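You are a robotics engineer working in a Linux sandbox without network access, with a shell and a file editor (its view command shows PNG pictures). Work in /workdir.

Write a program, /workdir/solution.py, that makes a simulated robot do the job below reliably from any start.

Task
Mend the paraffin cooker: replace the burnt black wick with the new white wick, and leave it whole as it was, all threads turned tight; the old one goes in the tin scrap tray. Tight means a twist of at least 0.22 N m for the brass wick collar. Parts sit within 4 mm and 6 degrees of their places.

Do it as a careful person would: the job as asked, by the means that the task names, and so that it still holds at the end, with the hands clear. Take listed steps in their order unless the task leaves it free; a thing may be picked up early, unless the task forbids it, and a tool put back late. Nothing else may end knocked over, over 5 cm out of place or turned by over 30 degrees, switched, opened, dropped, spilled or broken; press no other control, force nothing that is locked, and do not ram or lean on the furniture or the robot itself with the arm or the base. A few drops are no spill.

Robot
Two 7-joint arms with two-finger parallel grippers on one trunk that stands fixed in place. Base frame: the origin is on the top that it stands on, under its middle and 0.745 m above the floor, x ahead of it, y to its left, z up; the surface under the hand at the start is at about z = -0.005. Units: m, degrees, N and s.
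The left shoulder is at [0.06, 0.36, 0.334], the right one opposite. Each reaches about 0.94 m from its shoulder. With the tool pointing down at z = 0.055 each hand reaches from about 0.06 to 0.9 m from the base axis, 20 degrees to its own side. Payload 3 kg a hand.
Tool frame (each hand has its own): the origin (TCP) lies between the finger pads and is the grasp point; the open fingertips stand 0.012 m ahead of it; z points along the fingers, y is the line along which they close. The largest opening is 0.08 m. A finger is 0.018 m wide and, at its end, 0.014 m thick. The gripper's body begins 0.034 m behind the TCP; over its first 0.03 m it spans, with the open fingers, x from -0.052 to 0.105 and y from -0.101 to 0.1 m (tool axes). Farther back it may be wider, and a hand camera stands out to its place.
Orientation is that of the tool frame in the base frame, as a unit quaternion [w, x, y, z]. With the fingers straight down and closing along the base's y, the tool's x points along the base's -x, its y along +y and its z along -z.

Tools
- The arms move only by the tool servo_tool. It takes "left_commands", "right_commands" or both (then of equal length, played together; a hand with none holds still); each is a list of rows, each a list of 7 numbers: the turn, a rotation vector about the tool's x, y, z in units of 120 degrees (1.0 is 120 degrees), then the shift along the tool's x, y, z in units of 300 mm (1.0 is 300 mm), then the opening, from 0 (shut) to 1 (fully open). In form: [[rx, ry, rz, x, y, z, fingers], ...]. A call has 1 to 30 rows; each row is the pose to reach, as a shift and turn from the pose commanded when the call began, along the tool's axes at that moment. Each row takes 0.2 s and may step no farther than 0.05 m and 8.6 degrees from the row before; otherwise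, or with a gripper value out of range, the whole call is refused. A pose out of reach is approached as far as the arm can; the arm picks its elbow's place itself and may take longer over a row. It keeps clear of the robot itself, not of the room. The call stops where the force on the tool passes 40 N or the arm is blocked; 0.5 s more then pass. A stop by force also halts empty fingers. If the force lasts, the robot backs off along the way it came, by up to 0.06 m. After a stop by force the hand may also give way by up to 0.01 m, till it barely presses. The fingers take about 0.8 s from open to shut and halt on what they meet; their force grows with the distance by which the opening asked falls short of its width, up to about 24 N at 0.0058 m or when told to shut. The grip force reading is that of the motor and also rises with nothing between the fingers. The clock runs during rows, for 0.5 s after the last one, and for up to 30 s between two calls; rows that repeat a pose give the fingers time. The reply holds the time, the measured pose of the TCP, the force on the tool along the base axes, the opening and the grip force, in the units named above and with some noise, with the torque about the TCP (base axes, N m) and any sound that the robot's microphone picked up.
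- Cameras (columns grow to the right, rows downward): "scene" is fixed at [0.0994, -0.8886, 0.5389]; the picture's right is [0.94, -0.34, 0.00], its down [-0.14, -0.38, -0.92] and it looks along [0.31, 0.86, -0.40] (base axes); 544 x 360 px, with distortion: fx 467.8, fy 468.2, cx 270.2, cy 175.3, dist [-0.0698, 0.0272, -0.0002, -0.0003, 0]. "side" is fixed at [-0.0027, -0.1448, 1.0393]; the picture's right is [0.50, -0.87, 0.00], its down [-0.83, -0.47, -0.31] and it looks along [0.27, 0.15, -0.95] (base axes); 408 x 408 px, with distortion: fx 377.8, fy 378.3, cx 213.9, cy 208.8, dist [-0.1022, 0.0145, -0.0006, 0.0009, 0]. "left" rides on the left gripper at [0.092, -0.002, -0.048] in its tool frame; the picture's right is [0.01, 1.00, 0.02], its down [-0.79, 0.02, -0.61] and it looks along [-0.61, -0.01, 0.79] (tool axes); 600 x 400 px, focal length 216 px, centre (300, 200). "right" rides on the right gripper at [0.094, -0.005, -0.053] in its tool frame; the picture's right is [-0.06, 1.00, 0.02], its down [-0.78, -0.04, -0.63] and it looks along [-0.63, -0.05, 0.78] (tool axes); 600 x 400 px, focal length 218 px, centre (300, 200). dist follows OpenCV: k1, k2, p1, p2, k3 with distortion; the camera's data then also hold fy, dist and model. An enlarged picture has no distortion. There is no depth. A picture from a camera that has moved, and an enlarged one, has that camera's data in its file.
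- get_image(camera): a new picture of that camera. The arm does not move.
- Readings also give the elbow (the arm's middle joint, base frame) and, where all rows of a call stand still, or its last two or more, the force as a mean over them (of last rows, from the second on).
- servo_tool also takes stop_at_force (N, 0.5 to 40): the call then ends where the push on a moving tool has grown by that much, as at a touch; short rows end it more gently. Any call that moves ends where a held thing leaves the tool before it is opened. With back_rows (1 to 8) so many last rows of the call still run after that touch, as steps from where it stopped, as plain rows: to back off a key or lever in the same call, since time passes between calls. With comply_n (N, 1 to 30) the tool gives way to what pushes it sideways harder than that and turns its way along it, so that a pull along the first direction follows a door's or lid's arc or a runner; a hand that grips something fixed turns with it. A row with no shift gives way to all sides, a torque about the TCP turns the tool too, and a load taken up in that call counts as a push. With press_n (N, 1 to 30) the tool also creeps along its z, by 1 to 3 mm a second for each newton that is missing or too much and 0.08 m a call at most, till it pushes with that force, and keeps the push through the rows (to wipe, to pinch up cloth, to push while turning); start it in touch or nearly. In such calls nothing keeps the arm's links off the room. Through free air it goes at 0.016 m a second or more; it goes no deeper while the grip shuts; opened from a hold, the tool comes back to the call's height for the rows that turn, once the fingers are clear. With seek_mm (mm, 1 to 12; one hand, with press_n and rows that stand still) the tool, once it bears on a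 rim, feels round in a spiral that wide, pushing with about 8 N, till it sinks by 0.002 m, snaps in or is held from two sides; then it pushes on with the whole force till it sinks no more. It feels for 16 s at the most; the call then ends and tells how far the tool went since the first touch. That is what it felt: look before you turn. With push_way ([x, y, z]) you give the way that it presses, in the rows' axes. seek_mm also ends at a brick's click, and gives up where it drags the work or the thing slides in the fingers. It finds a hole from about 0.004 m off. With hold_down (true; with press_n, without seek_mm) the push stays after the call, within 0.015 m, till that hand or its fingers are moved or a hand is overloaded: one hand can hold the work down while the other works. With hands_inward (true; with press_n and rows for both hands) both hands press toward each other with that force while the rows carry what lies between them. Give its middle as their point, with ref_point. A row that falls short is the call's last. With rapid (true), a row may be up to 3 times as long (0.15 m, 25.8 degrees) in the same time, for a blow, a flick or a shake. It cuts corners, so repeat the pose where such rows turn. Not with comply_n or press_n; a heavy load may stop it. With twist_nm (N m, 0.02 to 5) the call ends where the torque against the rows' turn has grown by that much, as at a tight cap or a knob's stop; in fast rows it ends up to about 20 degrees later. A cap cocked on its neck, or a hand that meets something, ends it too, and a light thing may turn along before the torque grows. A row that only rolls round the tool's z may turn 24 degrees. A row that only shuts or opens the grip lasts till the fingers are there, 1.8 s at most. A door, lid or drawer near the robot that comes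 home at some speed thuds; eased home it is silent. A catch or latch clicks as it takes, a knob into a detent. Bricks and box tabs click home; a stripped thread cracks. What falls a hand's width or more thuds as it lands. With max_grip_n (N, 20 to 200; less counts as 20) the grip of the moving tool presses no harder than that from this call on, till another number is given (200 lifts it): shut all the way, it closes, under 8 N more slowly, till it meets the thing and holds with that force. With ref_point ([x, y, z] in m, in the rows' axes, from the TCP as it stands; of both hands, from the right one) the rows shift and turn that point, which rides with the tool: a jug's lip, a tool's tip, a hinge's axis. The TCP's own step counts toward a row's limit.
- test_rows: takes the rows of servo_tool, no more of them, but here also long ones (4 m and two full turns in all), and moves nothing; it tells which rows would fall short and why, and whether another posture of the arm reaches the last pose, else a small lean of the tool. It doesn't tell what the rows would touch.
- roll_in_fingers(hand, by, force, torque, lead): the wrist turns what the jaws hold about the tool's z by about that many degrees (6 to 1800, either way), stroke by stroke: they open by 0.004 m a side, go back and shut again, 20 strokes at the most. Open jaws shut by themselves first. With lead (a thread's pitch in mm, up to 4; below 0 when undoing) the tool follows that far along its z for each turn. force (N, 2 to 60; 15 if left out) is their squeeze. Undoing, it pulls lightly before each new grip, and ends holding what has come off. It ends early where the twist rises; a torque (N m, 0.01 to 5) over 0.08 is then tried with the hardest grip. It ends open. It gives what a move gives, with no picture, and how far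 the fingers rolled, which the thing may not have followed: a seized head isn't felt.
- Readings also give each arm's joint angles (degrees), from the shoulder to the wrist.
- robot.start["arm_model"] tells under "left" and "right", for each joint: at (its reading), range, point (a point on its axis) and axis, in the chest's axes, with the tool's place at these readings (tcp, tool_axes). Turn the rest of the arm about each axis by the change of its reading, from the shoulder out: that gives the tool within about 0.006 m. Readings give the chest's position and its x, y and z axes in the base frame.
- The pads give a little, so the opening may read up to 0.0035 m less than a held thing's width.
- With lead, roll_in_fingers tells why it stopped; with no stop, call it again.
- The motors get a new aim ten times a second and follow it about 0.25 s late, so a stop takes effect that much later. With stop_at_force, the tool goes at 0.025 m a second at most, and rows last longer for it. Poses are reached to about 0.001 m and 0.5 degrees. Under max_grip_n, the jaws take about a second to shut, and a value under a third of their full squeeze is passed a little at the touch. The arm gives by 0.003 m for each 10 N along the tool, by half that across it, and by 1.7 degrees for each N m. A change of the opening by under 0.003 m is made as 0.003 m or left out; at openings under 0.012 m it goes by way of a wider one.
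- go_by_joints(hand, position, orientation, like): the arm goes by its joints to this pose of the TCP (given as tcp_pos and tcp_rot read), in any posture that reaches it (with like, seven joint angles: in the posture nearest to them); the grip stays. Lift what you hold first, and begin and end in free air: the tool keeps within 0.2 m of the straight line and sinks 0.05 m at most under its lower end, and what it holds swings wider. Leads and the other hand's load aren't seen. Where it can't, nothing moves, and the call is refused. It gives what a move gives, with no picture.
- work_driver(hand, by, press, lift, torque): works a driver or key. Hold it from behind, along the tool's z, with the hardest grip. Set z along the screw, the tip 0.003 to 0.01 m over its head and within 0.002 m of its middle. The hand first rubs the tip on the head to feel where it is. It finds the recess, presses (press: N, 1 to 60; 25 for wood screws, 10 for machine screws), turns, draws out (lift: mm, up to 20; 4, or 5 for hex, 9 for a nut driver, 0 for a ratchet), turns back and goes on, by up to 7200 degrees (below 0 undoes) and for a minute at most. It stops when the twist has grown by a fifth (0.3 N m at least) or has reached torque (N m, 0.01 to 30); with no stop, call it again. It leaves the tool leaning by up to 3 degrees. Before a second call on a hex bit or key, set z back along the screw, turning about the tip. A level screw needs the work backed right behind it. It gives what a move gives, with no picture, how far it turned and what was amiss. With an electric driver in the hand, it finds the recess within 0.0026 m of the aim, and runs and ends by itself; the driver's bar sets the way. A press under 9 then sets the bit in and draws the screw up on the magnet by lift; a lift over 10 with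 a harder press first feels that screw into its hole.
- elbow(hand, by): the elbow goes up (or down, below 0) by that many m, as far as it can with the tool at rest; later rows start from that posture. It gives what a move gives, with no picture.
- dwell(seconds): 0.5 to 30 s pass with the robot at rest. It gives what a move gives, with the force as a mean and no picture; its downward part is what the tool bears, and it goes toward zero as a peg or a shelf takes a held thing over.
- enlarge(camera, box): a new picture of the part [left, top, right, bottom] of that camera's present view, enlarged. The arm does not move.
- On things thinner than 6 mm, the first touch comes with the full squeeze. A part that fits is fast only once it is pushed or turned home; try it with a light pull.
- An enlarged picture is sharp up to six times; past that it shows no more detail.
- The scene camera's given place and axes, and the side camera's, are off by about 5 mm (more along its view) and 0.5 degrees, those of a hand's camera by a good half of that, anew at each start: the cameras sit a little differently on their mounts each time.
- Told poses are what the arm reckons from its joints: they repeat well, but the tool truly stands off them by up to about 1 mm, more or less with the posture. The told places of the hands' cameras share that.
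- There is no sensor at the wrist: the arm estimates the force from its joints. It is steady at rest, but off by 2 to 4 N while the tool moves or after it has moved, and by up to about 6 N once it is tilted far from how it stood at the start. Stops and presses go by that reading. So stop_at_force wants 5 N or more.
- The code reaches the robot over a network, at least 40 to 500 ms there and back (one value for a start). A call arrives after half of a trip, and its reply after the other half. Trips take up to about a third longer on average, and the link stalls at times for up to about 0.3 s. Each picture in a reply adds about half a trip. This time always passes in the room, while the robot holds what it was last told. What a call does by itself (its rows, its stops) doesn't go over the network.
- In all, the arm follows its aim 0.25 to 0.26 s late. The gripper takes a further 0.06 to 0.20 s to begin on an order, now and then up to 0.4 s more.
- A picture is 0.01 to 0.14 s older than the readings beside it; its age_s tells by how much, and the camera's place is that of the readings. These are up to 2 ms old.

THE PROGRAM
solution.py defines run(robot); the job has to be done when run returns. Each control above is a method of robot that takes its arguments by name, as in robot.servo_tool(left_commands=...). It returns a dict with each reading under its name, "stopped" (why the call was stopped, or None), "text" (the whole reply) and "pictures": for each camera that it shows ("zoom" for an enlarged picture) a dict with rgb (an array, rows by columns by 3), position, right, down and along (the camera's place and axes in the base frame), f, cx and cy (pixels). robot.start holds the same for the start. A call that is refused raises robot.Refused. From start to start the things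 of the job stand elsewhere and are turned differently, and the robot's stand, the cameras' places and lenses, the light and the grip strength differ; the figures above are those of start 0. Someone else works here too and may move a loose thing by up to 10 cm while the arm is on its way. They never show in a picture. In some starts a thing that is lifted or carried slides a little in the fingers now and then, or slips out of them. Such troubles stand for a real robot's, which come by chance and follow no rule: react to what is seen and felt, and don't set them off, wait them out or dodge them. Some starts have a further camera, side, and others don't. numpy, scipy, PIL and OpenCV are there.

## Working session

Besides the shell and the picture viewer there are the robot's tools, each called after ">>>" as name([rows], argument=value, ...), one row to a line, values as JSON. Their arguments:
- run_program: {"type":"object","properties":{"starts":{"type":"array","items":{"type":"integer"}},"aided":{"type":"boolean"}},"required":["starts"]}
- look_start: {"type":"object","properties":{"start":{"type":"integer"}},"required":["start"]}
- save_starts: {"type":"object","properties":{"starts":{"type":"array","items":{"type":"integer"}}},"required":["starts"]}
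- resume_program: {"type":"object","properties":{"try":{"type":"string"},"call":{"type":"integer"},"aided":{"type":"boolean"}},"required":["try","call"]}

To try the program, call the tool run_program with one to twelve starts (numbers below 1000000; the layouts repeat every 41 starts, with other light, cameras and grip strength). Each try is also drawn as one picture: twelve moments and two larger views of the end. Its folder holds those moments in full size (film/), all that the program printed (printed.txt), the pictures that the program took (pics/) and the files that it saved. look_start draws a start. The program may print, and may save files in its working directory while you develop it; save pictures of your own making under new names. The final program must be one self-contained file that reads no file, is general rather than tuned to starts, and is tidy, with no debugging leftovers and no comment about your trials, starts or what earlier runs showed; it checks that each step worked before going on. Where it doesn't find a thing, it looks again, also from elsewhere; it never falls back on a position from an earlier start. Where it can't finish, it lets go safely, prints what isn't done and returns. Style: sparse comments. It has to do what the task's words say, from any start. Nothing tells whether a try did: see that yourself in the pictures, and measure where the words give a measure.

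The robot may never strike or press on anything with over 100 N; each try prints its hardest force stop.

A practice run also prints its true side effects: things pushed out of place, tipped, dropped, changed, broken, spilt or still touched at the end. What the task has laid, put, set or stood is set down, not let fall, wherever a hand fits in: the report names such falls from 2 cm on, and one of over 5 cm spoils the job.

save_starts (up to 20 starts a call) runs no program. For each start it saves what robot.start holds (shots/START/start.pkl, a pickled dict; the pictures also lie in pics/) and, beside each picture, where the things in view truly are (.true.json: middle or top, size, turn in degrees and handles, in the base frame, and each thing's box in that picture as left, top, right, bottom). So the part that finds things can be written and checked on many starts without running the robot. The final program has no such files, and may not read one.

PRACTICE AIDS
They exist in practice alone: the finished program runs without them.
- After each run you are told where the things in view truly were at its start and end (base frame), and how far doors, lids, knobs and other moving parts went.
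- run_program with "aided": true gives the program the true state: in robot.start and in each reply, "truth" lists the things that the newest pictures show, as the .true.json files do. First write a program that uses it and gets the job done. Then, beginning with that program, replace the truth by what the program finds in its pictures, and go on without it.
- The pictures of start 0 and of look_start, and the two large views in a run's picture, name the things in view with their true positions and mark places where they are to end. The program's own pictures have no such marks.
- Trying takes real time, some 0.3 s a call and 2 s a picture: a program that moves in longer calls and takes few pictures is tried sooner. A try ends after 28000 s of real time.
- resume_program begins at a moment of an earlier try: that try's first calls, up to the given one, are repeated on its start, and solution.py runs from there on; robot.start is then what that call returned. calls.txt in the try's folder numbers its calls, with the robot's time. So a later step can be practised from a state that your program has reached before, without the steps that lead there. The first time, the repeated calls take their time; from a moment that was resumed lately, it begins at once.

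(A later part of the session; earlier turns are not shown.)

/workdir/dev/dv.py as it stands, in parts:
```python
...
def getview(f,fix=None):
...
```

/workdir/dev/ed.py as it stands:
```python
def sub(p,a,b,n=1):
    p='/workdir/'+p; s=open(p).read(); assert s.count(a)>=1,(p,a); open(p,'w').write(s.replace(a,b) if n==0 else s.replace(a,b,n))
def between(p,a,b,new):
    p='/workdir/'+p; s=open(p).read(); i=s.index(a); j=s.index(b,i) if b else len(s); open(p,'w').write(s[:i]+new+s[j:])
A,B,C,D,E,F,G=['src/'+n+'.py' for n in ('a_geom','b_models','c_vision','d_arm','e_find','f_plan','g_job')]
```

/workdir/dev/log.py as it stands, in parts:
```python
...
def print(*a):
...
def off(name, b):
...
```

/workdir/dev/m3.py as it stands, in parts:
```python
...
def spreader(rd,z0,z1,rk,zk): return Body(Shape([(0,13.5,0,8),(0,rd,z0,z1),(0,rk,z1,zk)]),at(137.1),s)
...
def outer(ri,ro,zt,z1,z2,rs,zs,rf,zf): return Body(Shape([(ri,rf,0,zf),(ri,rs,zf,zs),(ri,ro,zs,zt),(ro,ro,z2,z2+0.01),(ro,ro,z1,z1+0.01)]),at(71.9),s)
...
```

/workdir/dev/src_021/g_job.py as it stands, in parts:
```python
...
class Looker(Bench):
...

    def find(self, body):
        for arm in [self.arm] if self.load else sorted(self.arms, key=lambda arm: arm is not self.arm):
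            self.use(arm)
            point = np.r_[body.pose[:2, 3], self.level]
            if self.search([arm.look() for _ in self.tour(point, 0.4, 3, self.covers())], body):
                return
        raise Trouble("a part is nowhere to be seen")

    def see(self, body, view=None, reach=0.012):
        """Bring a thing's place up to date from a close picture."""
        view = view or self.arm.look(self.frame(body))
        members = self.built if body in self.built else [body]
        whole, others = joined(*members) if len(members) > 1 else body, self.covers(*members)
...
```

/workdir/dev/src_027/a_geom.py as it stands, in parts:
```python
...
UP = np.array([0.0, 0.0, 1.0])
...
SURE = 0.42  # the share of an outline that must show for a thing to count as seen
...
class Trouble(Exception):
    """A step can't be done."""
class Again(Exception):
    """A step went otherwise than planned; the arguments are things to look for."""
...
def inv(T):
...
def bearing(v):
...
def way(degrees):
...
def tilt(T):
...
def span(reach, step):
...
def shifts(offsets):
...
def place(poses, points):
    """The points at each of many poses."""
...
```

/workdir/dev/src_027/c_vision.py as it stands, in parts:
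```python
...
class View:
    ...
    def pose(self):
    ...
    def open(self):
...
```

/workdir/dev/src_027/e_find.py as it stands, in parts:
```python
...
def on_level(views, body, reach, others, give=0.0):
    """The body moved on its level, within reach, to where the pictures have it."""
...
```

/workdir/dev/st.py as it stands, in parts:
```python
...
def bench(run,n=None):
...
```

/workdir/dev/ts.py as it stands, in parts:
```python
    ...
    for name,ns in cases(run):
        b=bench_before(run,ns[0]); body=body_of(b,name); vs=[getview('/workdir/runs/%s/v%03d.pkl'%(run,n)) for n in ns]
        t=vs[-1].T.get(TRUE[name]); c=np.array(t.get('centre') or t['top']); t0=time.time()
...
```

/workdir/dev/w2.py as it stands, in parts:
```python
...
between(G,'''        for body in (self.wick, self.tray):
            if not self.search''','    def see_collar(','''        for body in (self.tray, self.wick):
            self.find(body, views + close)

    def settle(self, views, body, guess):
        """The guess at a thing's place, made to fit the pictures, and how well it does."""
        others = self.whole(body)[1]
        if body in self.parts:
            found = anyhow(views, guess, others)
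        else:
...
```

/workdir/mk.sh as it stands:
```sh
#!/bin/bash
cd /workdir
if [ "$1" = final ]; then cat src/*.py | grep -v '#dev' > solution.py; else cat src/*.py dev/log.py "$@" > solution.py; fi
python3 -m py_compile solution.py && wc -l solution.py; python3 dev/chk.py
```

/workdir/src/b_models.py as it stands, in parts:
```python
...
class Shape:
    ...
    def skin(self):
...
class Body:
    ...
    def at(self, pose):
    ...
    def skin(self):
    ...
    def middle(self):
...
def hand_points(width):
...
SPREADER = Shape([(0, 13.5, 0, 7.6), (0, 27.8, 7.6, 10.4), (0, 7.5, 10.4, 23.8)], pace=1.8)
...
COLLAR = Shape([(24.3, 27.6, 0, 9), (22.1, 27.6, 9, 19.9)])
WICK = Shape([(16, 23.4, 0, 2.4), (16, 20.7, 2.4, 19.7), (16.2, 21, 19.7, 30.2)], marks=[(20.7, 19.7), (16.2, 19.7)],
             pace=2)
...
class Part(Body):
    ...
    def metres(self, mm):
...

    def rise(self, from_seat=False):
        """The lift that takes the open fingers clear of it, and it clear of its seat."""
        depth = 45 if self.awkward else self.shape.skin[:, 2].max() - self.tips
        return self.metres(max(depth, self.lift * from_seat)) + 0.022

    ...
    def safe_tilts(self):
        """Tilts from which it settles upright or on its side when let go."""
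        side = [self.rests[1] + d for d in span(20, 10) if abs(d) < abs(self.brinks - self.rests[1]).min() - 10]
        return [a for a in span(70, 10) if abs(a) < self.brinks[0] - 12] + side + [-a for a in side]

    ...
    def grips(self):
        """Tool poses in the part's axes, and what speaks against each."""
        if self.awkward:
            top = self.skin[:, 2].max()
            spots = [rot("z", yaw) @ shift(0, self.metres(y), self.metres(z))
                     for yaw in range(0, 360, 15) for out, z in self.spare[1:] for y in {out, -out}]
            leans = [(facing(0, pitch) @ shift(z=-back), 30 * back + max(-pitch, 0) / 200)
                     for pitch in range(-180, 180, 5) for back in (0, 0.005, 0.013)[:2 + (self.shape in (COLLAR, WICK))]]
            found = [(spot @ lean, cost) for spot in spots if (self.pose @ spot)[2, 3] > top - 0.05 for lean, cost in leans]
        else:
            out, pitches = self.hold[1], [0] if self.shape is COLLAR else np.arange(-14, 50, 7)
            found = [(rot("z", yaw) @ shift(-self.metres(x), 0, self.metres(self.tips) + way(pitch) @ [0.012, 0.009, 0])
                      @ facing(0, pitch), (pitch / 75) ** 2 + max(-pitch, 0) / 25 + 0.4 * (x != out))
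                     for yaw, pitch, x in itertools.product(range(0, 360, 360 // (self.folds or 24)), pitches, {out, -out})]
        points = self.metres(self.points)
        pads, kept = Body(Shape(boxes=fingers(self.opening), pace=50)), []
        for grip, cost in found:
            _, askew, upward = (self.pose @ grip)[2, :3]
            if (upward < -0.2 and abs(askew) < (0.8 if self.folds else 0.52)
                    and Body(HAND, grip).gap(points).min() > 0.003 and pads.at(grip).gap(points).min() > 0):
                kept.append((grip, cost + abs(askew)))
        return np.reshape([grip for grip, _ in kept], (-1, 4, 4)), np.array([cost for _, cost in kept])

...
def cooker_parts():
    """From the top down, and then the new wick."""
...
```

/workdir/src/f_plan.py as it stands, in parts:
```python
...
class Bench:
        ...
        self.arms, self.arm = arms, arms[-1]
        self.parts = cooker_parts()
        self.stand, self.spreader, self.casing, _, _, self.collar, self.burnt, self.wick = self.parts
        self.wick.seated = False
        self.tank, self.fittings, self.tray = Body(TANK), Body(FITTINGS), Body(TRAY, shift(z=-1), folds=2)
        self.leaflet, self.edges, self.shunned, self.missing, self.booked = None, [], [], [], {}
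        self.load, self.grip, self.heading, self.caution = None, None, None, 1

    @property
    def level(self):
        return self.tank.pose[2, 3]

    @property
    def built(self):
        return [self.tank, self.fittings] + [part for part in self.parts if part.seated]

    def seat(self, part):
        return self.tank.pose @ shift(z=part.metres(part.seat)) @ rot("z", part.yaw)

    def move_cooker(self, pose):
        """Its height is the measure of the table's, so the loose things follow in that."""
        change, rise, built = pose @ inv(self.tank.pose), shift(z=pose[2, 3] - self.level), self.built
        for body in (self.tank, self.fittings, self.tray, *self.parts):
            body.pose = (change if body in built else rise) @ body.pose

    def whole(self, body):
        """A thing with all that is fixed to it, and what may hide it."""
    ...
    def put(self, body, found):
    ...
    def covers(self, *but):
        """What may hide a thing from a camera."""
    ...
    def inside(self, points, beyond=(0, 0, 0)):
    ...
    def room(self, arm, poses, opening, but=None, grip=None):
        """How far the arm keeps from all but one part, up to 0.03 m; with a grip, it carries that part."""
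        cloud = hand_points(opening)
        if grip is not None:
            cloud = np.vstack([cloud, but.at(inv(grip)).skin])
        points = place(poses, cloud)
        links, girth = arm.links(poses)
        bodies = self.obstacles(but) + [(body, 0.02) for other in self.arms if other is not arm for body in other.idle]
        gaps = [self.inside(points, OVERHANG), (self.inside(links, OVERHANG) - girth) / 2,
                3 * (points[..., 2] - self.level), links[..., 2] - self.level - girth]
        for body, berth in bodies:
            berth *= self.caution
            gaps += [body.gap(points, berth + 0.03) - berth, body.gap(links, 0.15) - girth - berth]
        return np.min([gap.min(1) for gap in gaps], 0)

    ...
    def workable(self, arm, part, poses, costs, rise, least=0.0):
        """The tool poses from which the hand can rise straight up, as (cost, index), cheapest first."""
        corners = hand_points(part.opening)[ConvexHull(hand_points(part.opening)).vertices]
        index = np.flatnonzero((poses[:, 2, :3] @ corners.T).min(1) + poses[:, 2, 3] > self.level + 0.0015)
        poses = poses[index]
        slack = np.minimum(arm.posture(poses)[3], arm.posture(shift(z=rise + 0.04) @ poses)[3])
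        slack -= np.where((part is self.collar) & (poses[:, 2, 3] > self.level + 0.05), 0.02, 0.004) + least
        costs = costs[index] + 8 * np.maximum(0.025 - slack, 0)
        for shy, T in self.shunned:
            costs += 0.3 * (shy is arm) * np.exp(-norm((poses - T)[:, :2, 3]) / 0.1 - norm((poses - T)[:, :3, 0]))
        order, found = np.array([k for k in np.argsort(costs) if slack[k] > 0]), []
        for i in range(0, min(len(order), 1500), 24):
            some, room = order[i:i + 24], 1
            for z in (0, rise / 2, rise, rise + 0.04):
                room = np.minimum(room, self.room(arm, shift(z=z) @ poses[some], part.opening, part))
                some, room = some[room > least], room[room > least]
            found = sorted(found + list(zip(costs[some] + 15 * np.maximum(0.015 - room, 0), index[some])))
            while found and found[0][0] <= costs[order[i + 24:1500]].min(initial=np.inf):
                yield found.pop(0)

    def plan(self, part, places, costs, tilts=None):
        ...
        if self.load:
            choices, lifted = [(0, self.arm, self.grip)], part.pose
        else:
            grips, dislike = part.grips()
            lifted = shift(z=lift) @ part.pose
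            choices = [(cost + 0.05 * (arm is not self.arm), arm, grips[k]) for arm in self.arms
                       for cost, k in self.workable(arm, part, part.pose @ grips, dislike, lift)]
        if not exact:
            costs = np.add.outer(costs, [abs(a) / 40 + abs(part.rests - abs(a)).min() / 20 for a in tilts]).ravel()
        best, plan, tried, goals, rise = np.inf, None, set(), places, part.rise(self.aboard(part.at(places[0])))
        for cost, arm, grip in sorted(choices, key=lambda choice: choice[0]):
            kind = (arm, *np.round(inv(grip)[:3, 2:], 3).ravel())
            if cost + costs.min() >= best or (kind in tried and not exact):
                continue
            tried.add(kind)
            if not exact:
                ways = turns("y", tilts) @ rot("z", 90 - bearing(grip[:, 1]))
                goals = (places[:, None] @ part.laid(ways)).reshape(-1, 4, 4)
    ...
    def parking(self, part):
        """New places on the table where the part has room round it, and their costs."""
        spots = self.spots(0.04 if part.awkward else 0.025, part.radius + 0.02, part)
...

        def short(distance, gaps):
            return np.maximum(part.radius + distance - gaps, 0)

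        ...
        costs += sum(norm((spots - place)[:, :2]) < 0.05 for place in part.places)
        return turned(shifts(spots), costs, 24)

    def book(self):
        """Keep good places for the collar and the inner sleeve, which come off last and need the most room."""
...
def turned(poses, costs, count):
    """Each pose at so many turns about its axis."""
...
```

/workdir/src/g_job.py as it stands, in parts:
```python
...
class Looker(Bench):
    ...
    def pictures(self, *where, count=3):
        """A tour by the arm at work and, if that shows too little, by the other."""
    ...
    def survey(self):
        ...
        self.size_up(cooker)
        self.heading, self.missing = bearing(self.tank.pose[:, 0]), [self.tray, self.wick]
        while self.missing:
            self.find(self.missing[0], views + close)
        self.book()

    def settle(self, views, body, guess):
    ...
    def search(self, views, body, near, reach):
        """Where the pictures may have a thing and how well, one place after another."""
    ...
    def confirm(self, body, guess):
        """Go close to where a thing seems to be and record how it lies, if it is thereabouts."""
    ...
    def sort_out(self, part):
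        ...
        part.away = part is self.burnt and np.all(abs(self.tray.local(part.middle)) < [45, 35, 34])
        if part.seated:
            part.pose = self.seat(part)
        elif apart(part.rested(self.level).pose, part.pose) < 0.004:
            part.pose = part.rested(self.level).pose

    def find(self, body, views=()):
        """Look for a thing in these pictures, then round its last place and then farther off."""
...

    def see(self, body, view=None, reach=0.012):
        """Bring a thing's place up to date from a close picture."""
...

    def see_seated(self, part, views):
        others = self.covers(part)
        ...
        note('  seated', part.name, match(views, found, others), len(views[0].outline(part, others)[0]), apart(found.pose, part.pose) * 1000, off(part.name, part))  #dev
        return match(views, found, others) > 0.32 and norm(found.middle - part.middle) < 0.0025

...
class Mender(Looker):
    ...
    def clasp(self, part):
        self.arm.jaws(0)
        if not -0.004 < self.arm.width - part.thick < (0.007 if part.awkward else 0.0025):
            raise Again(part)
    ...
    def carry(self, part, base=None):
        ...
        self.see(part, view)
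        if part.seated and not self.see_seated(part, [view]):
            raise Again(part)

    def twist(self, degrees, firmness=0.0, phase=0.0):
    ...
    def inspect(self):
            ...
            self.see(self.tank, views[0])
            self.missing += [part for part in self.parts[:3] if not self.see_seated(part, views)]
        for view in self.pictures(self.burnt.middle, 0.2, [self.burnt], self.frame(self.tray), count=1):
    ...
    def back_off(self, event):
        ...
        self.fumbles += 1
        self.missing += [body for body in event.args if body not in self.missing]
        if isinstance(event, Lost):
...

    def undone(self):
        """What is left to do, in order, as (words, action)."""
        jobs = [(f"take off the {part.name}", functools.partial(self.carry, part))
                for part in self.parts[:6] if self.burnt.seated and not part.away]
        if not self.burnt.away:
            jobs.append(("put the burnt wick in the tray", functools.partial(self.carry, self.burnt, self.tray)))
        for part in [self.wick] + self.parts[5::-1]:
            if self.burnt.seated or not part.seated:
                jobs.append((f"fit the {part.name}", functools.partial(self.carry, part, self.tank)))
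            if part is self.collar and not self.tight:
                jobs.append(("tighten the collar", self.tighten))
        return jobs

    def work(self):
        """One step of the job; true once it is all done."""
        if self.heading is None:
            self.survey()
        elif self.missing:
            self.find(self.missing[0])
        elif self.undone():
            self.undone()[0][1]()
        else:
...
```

View /workdir/v/a.png

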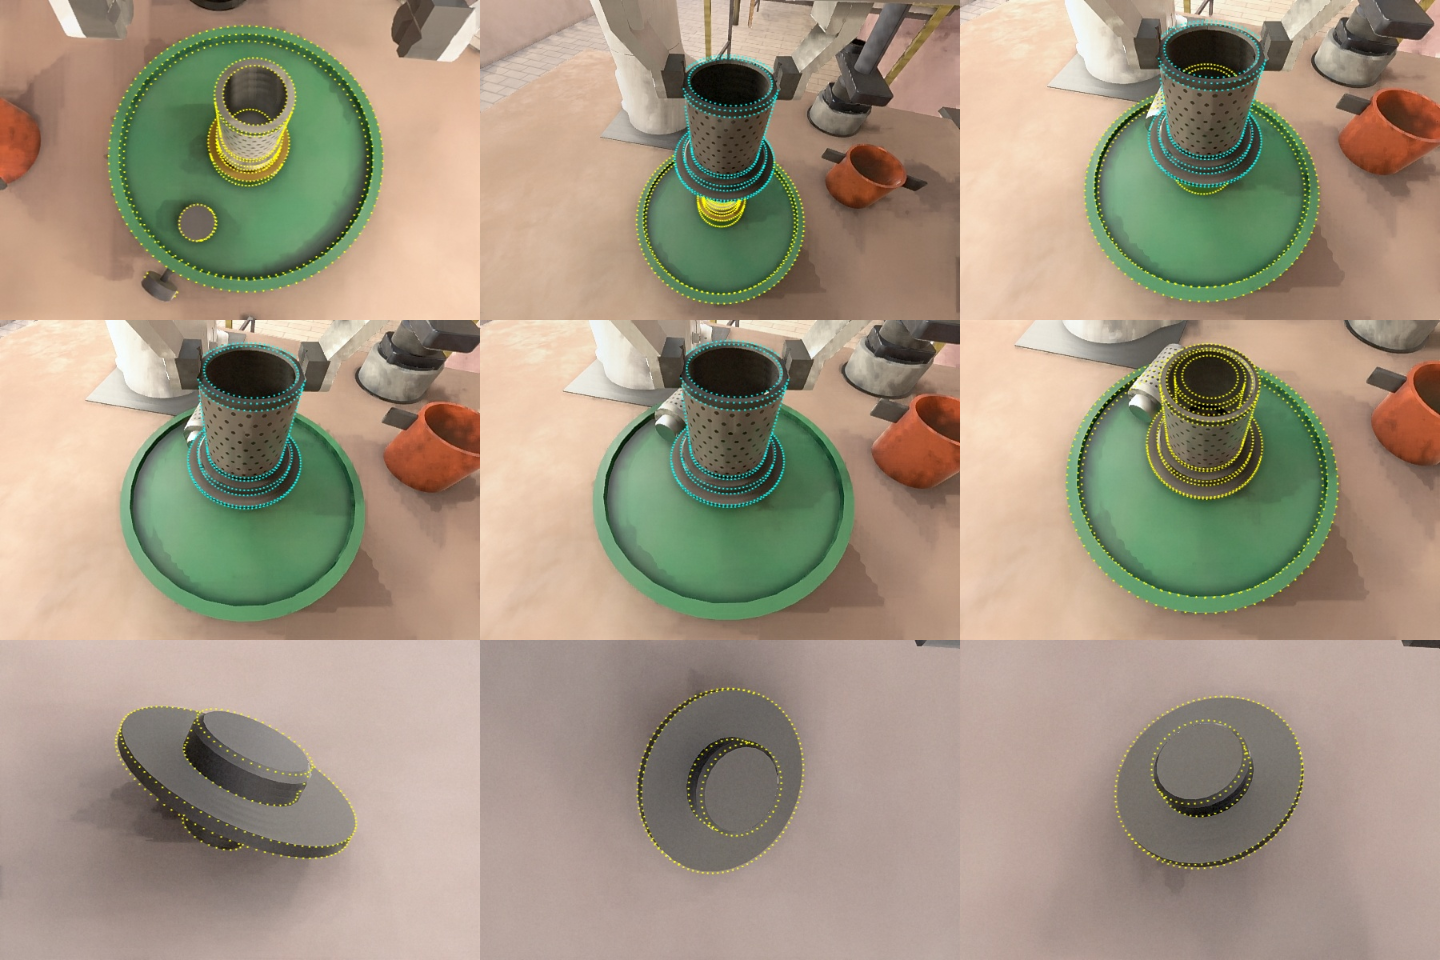

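```bash
cd /workdir/dev && export OMP_NUM_THREADS=1 && cat t9.py && cat > e4.py <<'E'
from ed import *
between(B,"    def rise(self","    @property\n    def solid",'''    @property
    def depth(self):
        """How far the fingers reach down it, and so how far it can slide in them."""
        return self.metres(45 if self.awkward else self.shape.skin[:, 2].max() - self.tips)

    def rise(self, from_seat=False):
        """The lift that takes the open fingers clear of it, and it clear of its seat."""
        return self.depth + self.metres(self.lift * from_seat) + 0.022

''')
sub(B,"for back in (0, 0.005, 0.013)[:2 + (self.shape in (COLLAR, WICK))]]","for back in backs]")
sub(B,"            top = self.skin[:, 2].max()\n","""            top = self.skin[:, 2].max()
            backs = (0, 0.005, *{COLLAR: [0.013], WICK: [0.013], SPREADER: [0.008]}.get(self.shape, []))
""")
sub(F,"""        cloud = hand_points(opening)
        if grip is not None:
            cloud = np.vstack([cloud, but.at(inv(grip)).skin])
        points = place(poses, cloud)
""","""        points = place(poses, hand_points(opening))
        if grip is not None:
            load = place(poses, but.at(inv(grip)).skin)
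            points = np.hstack([points, load, load - 0.02 * self.caution * UP])
""")
sub(F,"rise + 0.04","rise + 0.03",0)
sub(F,"""        return turned(shifts(spots), costs, 24)

    def book""","""        if part.awkward and tilt(part.pose) > 120:
            spots, costs = np.vstack([spots, spots + 0.014 * UP]), np.r_[costs, costs + 0.7]
        return turned(shifts(spots), costs, 24)

    def book""")
sub(G,"if not -0.004 < self.arm.width","if not -0.0055 < self.arm.width")
between(G,"    def undone(","    def work(",'''    def undone(self):
        """What is left to do, in order, as (words, action)."""
        left = list(itertools.dropwhile(lambda part: part.seated and (self.tight or part is not self.collar),
                                        [self.wick] + self.parts[5::-1]))
        jobs = [(f"take off the {part.name}", functools.partial(self.carry, part))
                for part in left[:0:-1] if not part.away]
        if not self.burnt.away:
            jobs.append(("put the burnt wick in the tray", functools.partial(self.carry, self.burnt, self.tray)))
        for part in left:
            if part is not left[0] or not part.seated:
                jobs.append((f"fit the {part.name}", functools.partial(self.carry, part, self.tank)))
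            if part is self.collar:
                jobs.append(("tighten the collar", self.tighten))
        return jobs

''')
sub(G,"""        if part.seated and not self.see_seated(part, [view]):
            raise Again(part)
""","""        if part.seated:
            shown = [part] + [sleeve for sleeve in self.parts[3:5] if sleeve.seated and not self.spreader.seated]
            self.missing += [each for each in self.parts if each in shown and not self.see_seated(each, [view])]
""")
sub(G,"""        self.heading, self.missing = bearing(self.tank.pose[:, 0]), [self.tray, self.wick]
        while self.missing:
            self.find(self.missing[0], views + close)
        self.book()
""","""        for body in (self.tray, self.wick):
            guess = next(self.search(views + close, body, cooker.middle, 0.56), (0, body.at(cooker.pose)))[1]
            self.put(body, guess)
            if not self.confirm(body, guess):
                self.find(body)
        self.book()
        self.heading = bearing(self.tank.pose[:, 0])
""")
between(G,"    def find(","    def see(",'''    def find(self, body):
        """Look for a thing round its last place and then farther off."""
        last = np.r_[body.middle[:2], self.level]
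        around = np.vstack([last + radius * way(np.arange(30, 390, 60)) for radius in (0.22, 0.45)])
        around = around[(self.inside(around) > 0) & (around[:, 0] > 0)]
        for point, distance in [(last, 0.27), (last, 0.38)] + [(point, 0.3) for point in around]:
            for _, guess in self.search(self.pictures(point, distance, self.covers()), body, point, 0.8 * distance):
                if self.confirm(body, guess):
                    return
        raise Trouble("something that the job needs is nowhere to be seen")

''')
sub(G,"""            self.find(self.missing[0])
        elif""","""            self.find(self.missing[0])
            self.missing = [body for body in self.missing if body is not self.missing[0]]
        elif""")
sub(G,"self.missing += [body for body in event.args if body not in self.missing]","self.missing += event.args")
E
python3 e4.py; cd ..; ./mk.sh; cd dev; cat > u8.py <<'E'
from ts import *
import re,dv
res={}
def note(*a): res.setdefault((cur,a[1],run[-2:]=='28' and 'inner' in a[1]),[]).append((round(a[2],2),a[3],round(a[4],1)))
dv.note=note; dv.off=lambda *a:''
for f in sorted(glob.glob('/workdir/runs/0[23][580]_*/log.txt')):
    run=f.split('/')[3]
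    if run[:3]=='020': continue
    for n,cur in re.findall(r'see v(\d+) tank.*\n  seated (outer sleeve|casing).*\n==',open(f).read()):
        b=bench(run,int(n)); v=getview('/workdir/runs/%s/v%03d.pkl'%(run,int(n))); whole,o=b.whole(b.tank); b.put(b.tank,on_level([v],whole,0.012,o,0.001))
        for p in b.parts[3:5]:
            if not b.see_seated(p,[v]): print('ALARM',run,cur,p.name)
for k,v in res.items(): print(k,len(v),sorted(v)[:4],max(x[2] for x in v))
E
python3 u8.py | sed 's/np.float64//g'
```

```text
from tp import *
rng=np.random.default_rng(int(sys.argv[1]))
for run in RUNS[int(sys.argv[1])::10]:
    b=fresh(run)
    for p in b.parts[:6]: bring(b,p,None)
    bring(b,b.burnt,b.tray)
    for p in [b.wick]+b.parts[5::-1]:
        s=save(b); r=[]
        for tl in p.rests[1:]:
            if p is b.spreader and tl==180: continue
            t0=time.time(); disturb(b,p,rng,tl,0.06); r.append('%d: %s %.0fs'%(tl,bring(b,p,b.tank,4)[0],time.time()-t0)); restore(b,s)
        p.seated,p.away,p.pose=True,False,b.seat(p)
        print(run[9:],p.name,' | '.join(r),flush=True)
2010 solution.py
ALARM 030_start28 outer sleeve inner sleeve
ALARM 030_start28 casing inner sleeve
('outer sleeve', 'outer sleeve', False) 19 [(0.64, 408, (0.4)), (0.64, 441, (0.5)), (0.65, 350, (0.7)), (0.65, 455, (0.7))] 0.8
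('outer sleeve', 'inner sleeve', False) 18 [(0.75, 193, (0.3)), (0.75, 194, (0.2)), (0.76, 204, (0.6)), (0.77, 163, (0.1))] 0.7
('casing', 'outer sleeve', False) 19 [(0.74, 218, (0.5)), (0.74, 312, (0.8)), (0.76, 206, (0.4)), (0.76, 208, (0.4))] 0.8
('casing', 'inner sleeve', False) 18 [(0.75, 147, (0.2)), (0.75, 207, (0.4)), (0.79, 211, (0.6)), (0.81, 214, (0.9))] 0.9
('outer sleeve', 'inner sleeve', True) 1 [(0.24, 153, (0.1))] 0.1
('casing', 'inner sleeve', True) 1 [(0.28, 236, (0.2))] 0.2
```

```bash
cd /workdir/dev && export OMP_NUM_THREADS=1 && python3 - <<'E'
from ed import *
sub(G,"def see_seated(self, part, views):","def see_seated(self, part, views, sure=SURE):")
sub(G,"others) > 0.32 and norm","others) > sure and norm")
sub(G,"self.see_seated(part, views)]","self.see_seated(part, views, 0.3)]")
E
sed -i 's/            if p is b.spreader and tl==180: continue\n//; /p is b.spreader and tl==180/d; s/RUNS\[int(sys.argv\[1\])::10\]/RUNS[int(sys.argv[1])::30]/' t9.py; (timeout 560 python3 t9.py 2 > /tmp/a.txt 2>&1 &); timeout 560 python3 t9.py 7; sleep 5; cat /tmp/a.txt; python3 -c "
from dv import *
for p in cooker_parts(): print(p.name,p.rests,p.brinks)"
```

```text
7 new wick 95: R_95R>0 66s | 180: R_95R_95R>0 162s
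7 collar 90: out:r_0!FAIL 37s | 180: R_90R_90R_90R_90FAIL 72s
7 inner sleeve 90: R>0 2s | 180: R_90R>0 77s
2 new wick 95: R_95L>0 40s | 180: L_95L_95L>0 93s
2 collar 90: L_20l>0 10s | 180: L_90L_0l>0 22s
2 inner sleeve 90: R>0 1s | 180: R_90R>0 47s
2 outer sleeve 102: R_102R>0 30s | 180: R_102R>0 39s
2 casing 90: L_0l>0 9s | 180: R_90L_0l>0 30s
2 flame spreader 147: R_70r>0 61s | 180: !FAIL 83s
pot stand [  0  89 180] [ 51 122]
flame spreader [  0 147 180] [ 83 150]
casing [  0  90 180] [ 45 128]
outer sleeve [  0 102 180] [ 65 153]
inner sleeve [  0  90 180] [ 24 154]
collar [  0  90 180] [ 71 111]
burnt wick [  0  95 180] [ 62 131]
new wick [  0  95 180] [ 62 131]
```

```bash
cd /workdir/dev && export OMP_NUM_THREADS=1 && python3 - <<'E'
from ed import *
sub(B,"""        side = [self.rests[1] + d for d in span(20, 10) if abs(d) < abs(self.brinks - self.rests[1]).min() - 10]
""","""        low, high = self.brinks + [10, -10]
        side = [a for a in self.rests[1] + span(20, 10) if a in self.rests or low < a < high]
""")
sub(F,"""            costs = np.add.outer(costs, [abs(a) / 40 + abs(part.rests - abs(a)).min() / 20 for a in tilts]).ravel()
""","""            falls = [min(abs(a), 80 + abs(abs(a) - part.rests[1])) for a in tilts]
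            costs = np.add.outer(costs, np.array(falls) / 25).ravel()
""")
E
cd ..; ./mk.sh; cd dev; nohup sh -c 'python3 t9.py 7; python3 t9.py 2' > /tmp/a.txt 2>&1 &
```

```text
2012 solution.py
```

>>> run_program(starts=[28,31,33,34,35,37,38,39], aided=true)

```text
start 28: the program crashed; ended at 180 s after 73 calls; force stops 0; side effects: wick stand is still touched; picture: runs/031_start28/film.png
truly, at the start (base frame, m): green paraffin cooker tank middle [0.268, -0.196, 0.043], turned -131.0 degrees; new white wick middle [0.366, 0.102, 0.014], turned -21.0 degrees; flanged outer sleeve middle [0.268, -0.196, 0.104], turned -131.0 degrees; orange burner casing middle [0.268, -0.196, 0.105], turned -131.0 degrees; flame spreader middle [0.268, -0.196, 0.146], turned -131.0 degrees; black pot stand middle [0.268, -0.196, 0.112], turned -131.0 degrees; brass wick collar middle [0.268, -0.196, 0.059], turned -131.0 degrees; tin scrap tray top [0.25, 0.2, 0.002], turned -116.0 degrees; paraffin cooker leaflet middle [0.602, -0.144, 0.137], turned -97.0 degrees
truly, at the end (base frame, m): green paraffin cooker tank middle [0.265, -0.195, 0.043], turned -129.0 degrees; new white wick middle [0.366, 0.102, 0.014], turned -21.0 degrees; flanged outer sleeve middle [0.265, -0.195, 0.104], turned -129.0 degrees; orange burner casing middle [0.265, -0.196, 0.105], turned -129.0 degrees; flame spreader middle [0.265, -0.196, 0.146], turned -129.0 degrees; black pot stand middle [0.262, -0.192, 0.116], turned -91.0 degrees; brass wick collar middle [0.265, -0.195, 0.059], turned -129.0 degrees; tin scrap tray top [0.25, 0.2, 0.002], turned -116.0 degrees; paraffin cooker leaflet middle [0.602, -0.144, 0.137], turned -97.0 degrees; tin scrap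 tray middle [0.25, 0.2, 0.011], turned -116.0 degrees
Traceback (most recent call last):
  File "solution.py", line 1929, in run
    mender.persist(step, most)
    ~~~~~~~~~~~~~~^^^^^^^^^^^^
  File "solution.py", line 1916, in persist
    if step():
       ~~~~^^
  File "solution.py", line 1892, in work
    self.find(self.missing[0])
    ~~~~~~~~~^^^^^^^^^^^^^^^^^
  File "solution.py", line 1580, in find
    for _, guess in self.search(self.pictures(point, distance, self.covers()), body, point, 0.8 * distance):
                    ~~~~~~~~~~~^^^^^^^^^^^^^^^^^^^^^^^^^^^^^^^^^^^^^^^^^^^^^^^^^^^^^^^^^^^^^^^^^^^^^^^^^^^^
  File "solution.py", line 1539, in search
    poses, scores = scan(wiped, whole, ways, spots, step / 2, others)
                    ~~~~^^^^^^^^^^^^^^^^^^^^^^^^^^^^^^^^^^^^^^^^^^^^^
  File "solution.py", line 987, in scan
    uv = view.project(there.world(edges[few, :3]) + (spots[some] - centre)[:, None])
                                  ~~~~~^^^^^^^^^
IndexError: index 0 is out of bounds for axis 0 with size 0

start 31: the program ran to its end; ended at 1339 s after 612 calls; force stops 0; side effects: none; picture: runs/031_start31/film.png
truly, at the start (base frame, m): green paraffin cooker tank middle [0.331, -0.178, 0.046], turned -97.0 degrees; new white wick middle [0.235, 0.03, 0.015], turned -63.0 degrees; flanged outer sleeve middle [0.331, -0.178, 0.11], turned -97.0 degrees; orange burner casing middle [0.331, -0.178, 0.111], turned -97.0 degrees; flame spreader middle [0.331, -0.178, 0.154], turned -97.0 degrees; black pot stand middle [0.331, -0.178, 0.119], turned -97.0 degrees; brass wick collar middle [0.331, -0.178, 0.063], turned -97.0 degrees; tin scrap tray top [0.366, 0.185, 0.003], turned -27.0 degrees; paraffin cooker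 leaflet middle [0.66, 0.002, 0.142], turned -80.0 degrees
truly, at the end (base frame, m): green paraffin cooker tank middle [0.323, -0.176, 0.046], turned -102.0 degrees; new white wick middle [0.323, -0.176, 0.074], turned -74.0 degrees; narrow inner sleeve middle [0.323, -0.176, 0.115], turned -101.0 degrees; flanged outer sleeve middle [0.322, -0.175, 0.11], turned -102.0 degrees; orange burner casing middle [0.322, -0.175, 0.111], turned -102.0 degrees; flame spreader middle [0.323, -0.177, 0.154], turned -101.0 degrees; black pot stand middle [0.322, -0.175, 0.119], turned -101.0 degrees; brass wick collar middle [0.323, -0.176, 0.063], turned -39.0 degrees; burnt black wick middle [0.367, 0.186, 0.019], turned -27.0 degrees; tin scrap tray top [0.366, 0.185, 0.003], turned -27.0 degrees

start 33: the program ran to its end; ended at 1439 s after 664 calls; force stops 0; side effects: none; picture: runs/031_start33/film.png
truly, at the start (base frame, m): green paraffin cooker tank middle [0.301, -0.154, 0.041], turned -61.0 degrees; new white wick middle [0.23, 0.071, 0.011], turned -78.0 degrees; flanged outer sleeve middle [0.301, -0.154, 0.104], turned -61.0 degrees; orange burner casing middle [0.301, -0.154, 0.105], turned -61.0 degrees; flame spreader middle [0.301, -0.154, 0.146], turned -61.0 degrees; black pot stand middle [0.301, -0.154, 0.112], turned -61.0 degrees; brass wick collar middle [0.301, -0.154, 0.058], turned -61.0 degrees; tin scrap tray top [0.332, 0.249, -0.001], turned -111.0 degrees; paraffin cooker leaflet middle [0.612, -0.131, 0.132], turned -99.0 degrees
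truly, at the end (base frame, m): green paraffin cooker tank middle [0.294, -0.15, 0.041], turned -68.0 degrees; new white wick middle [0.294, -0.15, 0.069], turned -86.0 degrees; flanged outer sleeve middle [0.294, -0.151, 0.104], turned -72.0 degrees; orange burner casing middle [0.294, -0.15, 0.104], turned -68.0 degrees; flame spreader middle [0.292, -0.15, 0.146], turned -68.0 degrees; black pot stand middle [0.294, -0.15, 0.112], turned -68.0 degrees; brass wick collar middle [0.294, -0.15, 0.058], turned 20.0 degrees; burnt black wick middle [0.332, 0.249, 0.015], turned -14.0 degrees; tin scrap tray top [0.332, 0.249, -0.001], turned -111.0 degrees

start 34: the program ran to its end; ended at 1661 s after 770 calls; force stops 0; side effects: none; picture: runs/031_start34/film.png
truly, at the start (base frame, m): green paraffin cooker tank middle [0.306, -0.19, 0.041], turned -129.0 degrees; new white wick middle [0.163, 0.022, 0.009], turned -170.0 degrees; flanged outer sleeve middle [0.306, -0.19, 0.109], turned -129.0 degrees; orange burner casing middle [0.306, -0.19, 0.111], turned -129.0 degrees; flame spreader middle [0.306, -0.19, 0.156], turned -129.0 degrees; black pot stand middle [0.306, -0.19, 0.119], turned -129.0 degrees; brass wick collar middle [0.306, -0.19, 0.06], turned -129.0 degrees; tin scrap tray top [0.359, 0.205, -0.004], turned -66.0 degrees; paraffin cooker leaflet middle [0.662, -0.023, 0.134], turned -87.0 degrees; tin scrap tray middle [0.359, 0.205, 0.004], turned -66.0 degrees
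truly, at the end (base frame, m): green paraffin cooker tank middle [0.305, -0.186, 0.041], turned -137.0 degrees; new white wick middle [0.305, -0.186, 0.071], turned 142.0 degrees; narrow inner sleeve middle [0.304, -0.185, 0.115], turned -138.0 degrees; flanged outer sleeve middle [0.305, -0.185, 0.109], turned -137.0 degrees; orange burner casing middle [0.304, -0.185, 0.11], turned -138.0 degrees; flame spreader middle [0.304, -0.186, 0.156], turned -139.0 degrees; black pot stand middle [0.305, -0.185, 0.119], turned -138.0 degrees; brass wick collar middle [0.305, -0.186, 0.06], turned -101.0 degrees; burnt black wick middle [0.359, 0.205, 0.013], turned -112.0 degrees; tin scrap tray top [0.359, 0.205, -0.004], turned -66.0 degrees

start 35: the program ran to its end; ended at 1415 s after 615 calls; force stops 0; side effects: none; picture: runs/031_start35/film.png
truly, at the start (base frame, m): green paraffin cooker tank middle [0.226, -0.192, 0.035], turned -99.0 degrees; new white wick middle [0.218, -0.025, 0.005], turned 170.0 degrees; flanged outer sleeve middle [0.226, -0.192, 0.096], turned -99.0 degrees; orange burner casing middle [0.226, -0.192, 0.097], turned -99.0 degrees; flame spreader middle [0.226, -0.192, 0.138], turned -99.0 degrees; black pot stand middle [0.226, -0.192, 0.104], turned -99.0 degrees; tin scrap tray top [0.098, 0.164, -0.006], turned -123.0 degrees; paraffin cooker leaflet middle [0.559, -0.11, 0.127], turned -88.0 degrees
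truly, at the end (base frame, m): green paraffin cooker tank middle [0.222, -0.191, 0.035], turned -110.0 degrees; new white wick middle [0.222, -0.191, 0.062], turned 138.0 degrees; narrow inner sleeve middle [0.222, -0.191, 0.101], turned -110.0 degrees; flanged outer sleeve middle [0.222, -0.191, 0.096], turned -111.0 degrees; orange burner casing middle [0.222, -0.191, 0.097], turned -110.0 degrees; flame spreader middle [0.222, -0.191, 0.138], turned -110.0 degrees; black pot stand middle [0.222, -0.191, 0.104], turned -110.0 degrees; brass wick collar middle [0.222, -0.191, 0.051], turned -150.0 degrees; burnt black wick middle [0.097, 0.165, 0.009], turned -169.0 degrees; tin scrap tray top [0.098, 0.164, -0.006], turned -123.0 degrees

start 37: the program ran to its end; ended at 3133 s after 1235 calls; force stops 0; side effects: none; picture: runs/031_start37/film.png
truly, at the start (base frame, m): green paraffin cooker tank middle [0.308, -0.205, 0.036], turned -69.0 degrees; new white wick middle [0.296, 0.029, 0.006], turned -18.0 degrees; flanged outer sleeve middle [0.308, -0.205, 0.1], turned -69.0 degrees; orange burner casing middle [0.308, -0.205, 0.101], turned -69.0 degrees; flame spreader middle [0.308, -0.205, 0.143], turned -69.0 degrees; black pot stand middle [0.308, -0.205, 0.108], turned -69.0 degrees; brass wick collar middle [0.308, -0.205, 0.054], turned -69.0 degrees; tin scrap tray top [0.362, 0.17, -0.006], turned 161.0 degrees; paraffin cooker leaflet middle [0.59, -0.19, 0.115], turned -95.0 degrees
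truly, at the end (base frame, m): green paraffin cooker tank middle [0.306, -0.204, 0.036], turned -75.0 degrees; new white wick middle [0.306, -0.203, 0.064], turned -31.0 degrees; flanged outer sleeve middle [0.306, -0.203, 0.1], turned -74.0 degrees; orange burner casing middle [0.305, -0.204, 0.101], turned -75.0 degrees; flame spreader middle [0.306, -0.203, 0.143], turned 110.0 degrees; black pot stand middle [0.305, -0.204, 0.108], turned -76.0 degrees; brass wick collar middle [0.306, -0.204, 0.054], turned -54.0 degrees; burnt black wick middle [0.362, 0.171, 0.01], turned 12.0 degrees; tin scrap tray top [0.362, 0.17, -0.006], turned 161.0 degrees

start 38: the program ran to its end; ended at 1596 s after 770 calls; force stops 0; side effects: none; picture: runs/031_start38/film.png
truly, at the start (base frame, m): green paraffin cooker tank middle [0.241, -0.183, 0.039], turned -103.0 degrees; new white wick middle [0.303, 0.072, 0.008], turned 148.0 degrees; flanged outer sleeve middle [0.241, -0.183, 0.105], turned -103.0 degrees; orange burner casing middle [0.241, -0.183, 0.106], turned -103.0 degrees; flame spreader middle [0.241, -0.183, 0.149], turned -103.0 degrees; black pot stand middle [0.241, -0.183, 0.114], turned -103.0 degrees; brass wick collar middle [0.241, -0.183, 0.057], turned -103.0 degrees; tin scrap tray top [0.313, 0.253, -0.004], turned -72.0 degrees; paraffin cooker leaflet middle [0.569, -0.13, 0.135], turned -77.0 degrees
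truly, at the end (base frame, m): green paraffin cooker tank middle [0.241, -0.182, 0.039], turned -110.0 degrees; new white wick middle [0.24, -0.183, 0.068], turned 130.0 degrees; narrow inner sleeve middle [0.24, -0.183, 0.11], turned -110.0 degrees; flanged outer sleeve middle [0.24, -0.182, 0.105], turned -111.0 degrees; orange burner casing middle [0.239, -0.182, 0.106], turned -111.0 degrees; flame spreader middle [0.24, -0.182, 0.149], turned -111.0 degrees; black pot stand middle [0.24, -0.182, 0.114], turned -110.0 degrees; brass wick collar middle [0.241, -0.182, 0.057], turned -64.0 degrees; burnt black wick middle [0.314, 0.256, 0.012], turned -101.0 degrees; tin scrap tray top [0.313, 0.253, -0.004], turned -72.0 degrees

start 39: the program crashed; ended at 325 s after 128 calls; force stops 3, the hardest at 53 N; side effects: none; picture: runs/031_start39/film.png
truly, at the start (base frame, m): green paraffin cooker tank middle [0.25, -0.183, 0.038], turned -148.0 degrees; new white wick middle [0.199, 0.113, 0.008], turned -99.0 degrees; flanged outer sleeve middle [0.25, -0.183, 0.102], turned -148.0 degrees; orange burner casing middle [0.25, -0.183, 0.103], turned -148.0 degrees; flame spreader middle [0.25, -0.183, 0.145], turned -148.0 degrees; black pot stand middle [0.25, -0.183, 0.11], turned -148.0 degrees; brass wick collar middle [0.25, -0.183, 0.056], turned -148.0 degrees; tin scrap tray top [0.277, 0.241, -0.004], turned -75.0 degrees; paraffin cooker leaflet middle [0.601, 0.003, 0.13], turned -85.0 degrees
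truly, at the end (base frame, m): green paraffin cooker tank middle [0.226, -0.204, 0.038], turned -161.0 degrees; new white wick middle [0.199, 0.113, 0.008], turned -99.0 degrees; narrow inner sleeve middle [0.292, -0.221, 0.077], turned -89.0 degrees; flanged outer sleeve middle [0.297, -0.221, 0.082], turned -90.0 degrees; orange burner casing middle [0.302, -0.223, 0.086], turned -96.0 degrees; flame spreader middle [0.505, -0.231, 0.007], turned -130.0 degrees; black pot stand middle [0.448, -0.38, 0.081], turned 106.0 degrees; brass wick collar middle [0.226, -0.204, 0.056], turned -161.0 degrees; burnt black wick middle [0.226, -0.204, 0.066], turned -161.0 degrees; tin scrap tray top [0.277, 0.241, -0.004], turned -75.0 degrees; paraffin cooker leaflet middle [0.601, 0.003, 0.13], turned -85.0 degrees
Traceback (most recent call last):
  File "solution.py", line 1929, in run
    mender.persist(step, most)
    ~~~~~~~~~~~~~~^^^^^^^^^^^^
  File "solution.py", line 1916, in persist
    if step():
       ~~~~^^
  File "solution.py", line 1892, in work
    self.find(self.missing[0])
    ~~~~~~~~~^^^^^^^^^^^^^^^^^
  File "solution.py", line 1580, in find
    for _, guess in self.search(self.pictures(point, distance, self.covers()), body, point, 0.8 * distance):
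                    ~~~~~~~~~~~^^^^^^^^^^^^^^^^^^^^^^^^^^^^^^^^^^^^^^^^^^^^^^^^^^^^^^^^^^^^^^^^^^^^^^^^^^^^
  File "solution.py", line 1539, in search
    poses, scores = scan(wiped, whole, ways, spots, step / 2, others)
                    ~~~~^^^^^^^^^^^^^^^^^^^^^^^^^^^^^^^^^^^^^^^^^^^^^
  File "solution.py", line 987, in scan
    uv = view.project(there.world(edges[few, :3]) + (spots[some] - centre)[:, None])
                                  ~~~~~^^^^^^^^^
IndexError: index 0 is out of bounds for axis 0 with size 0
```

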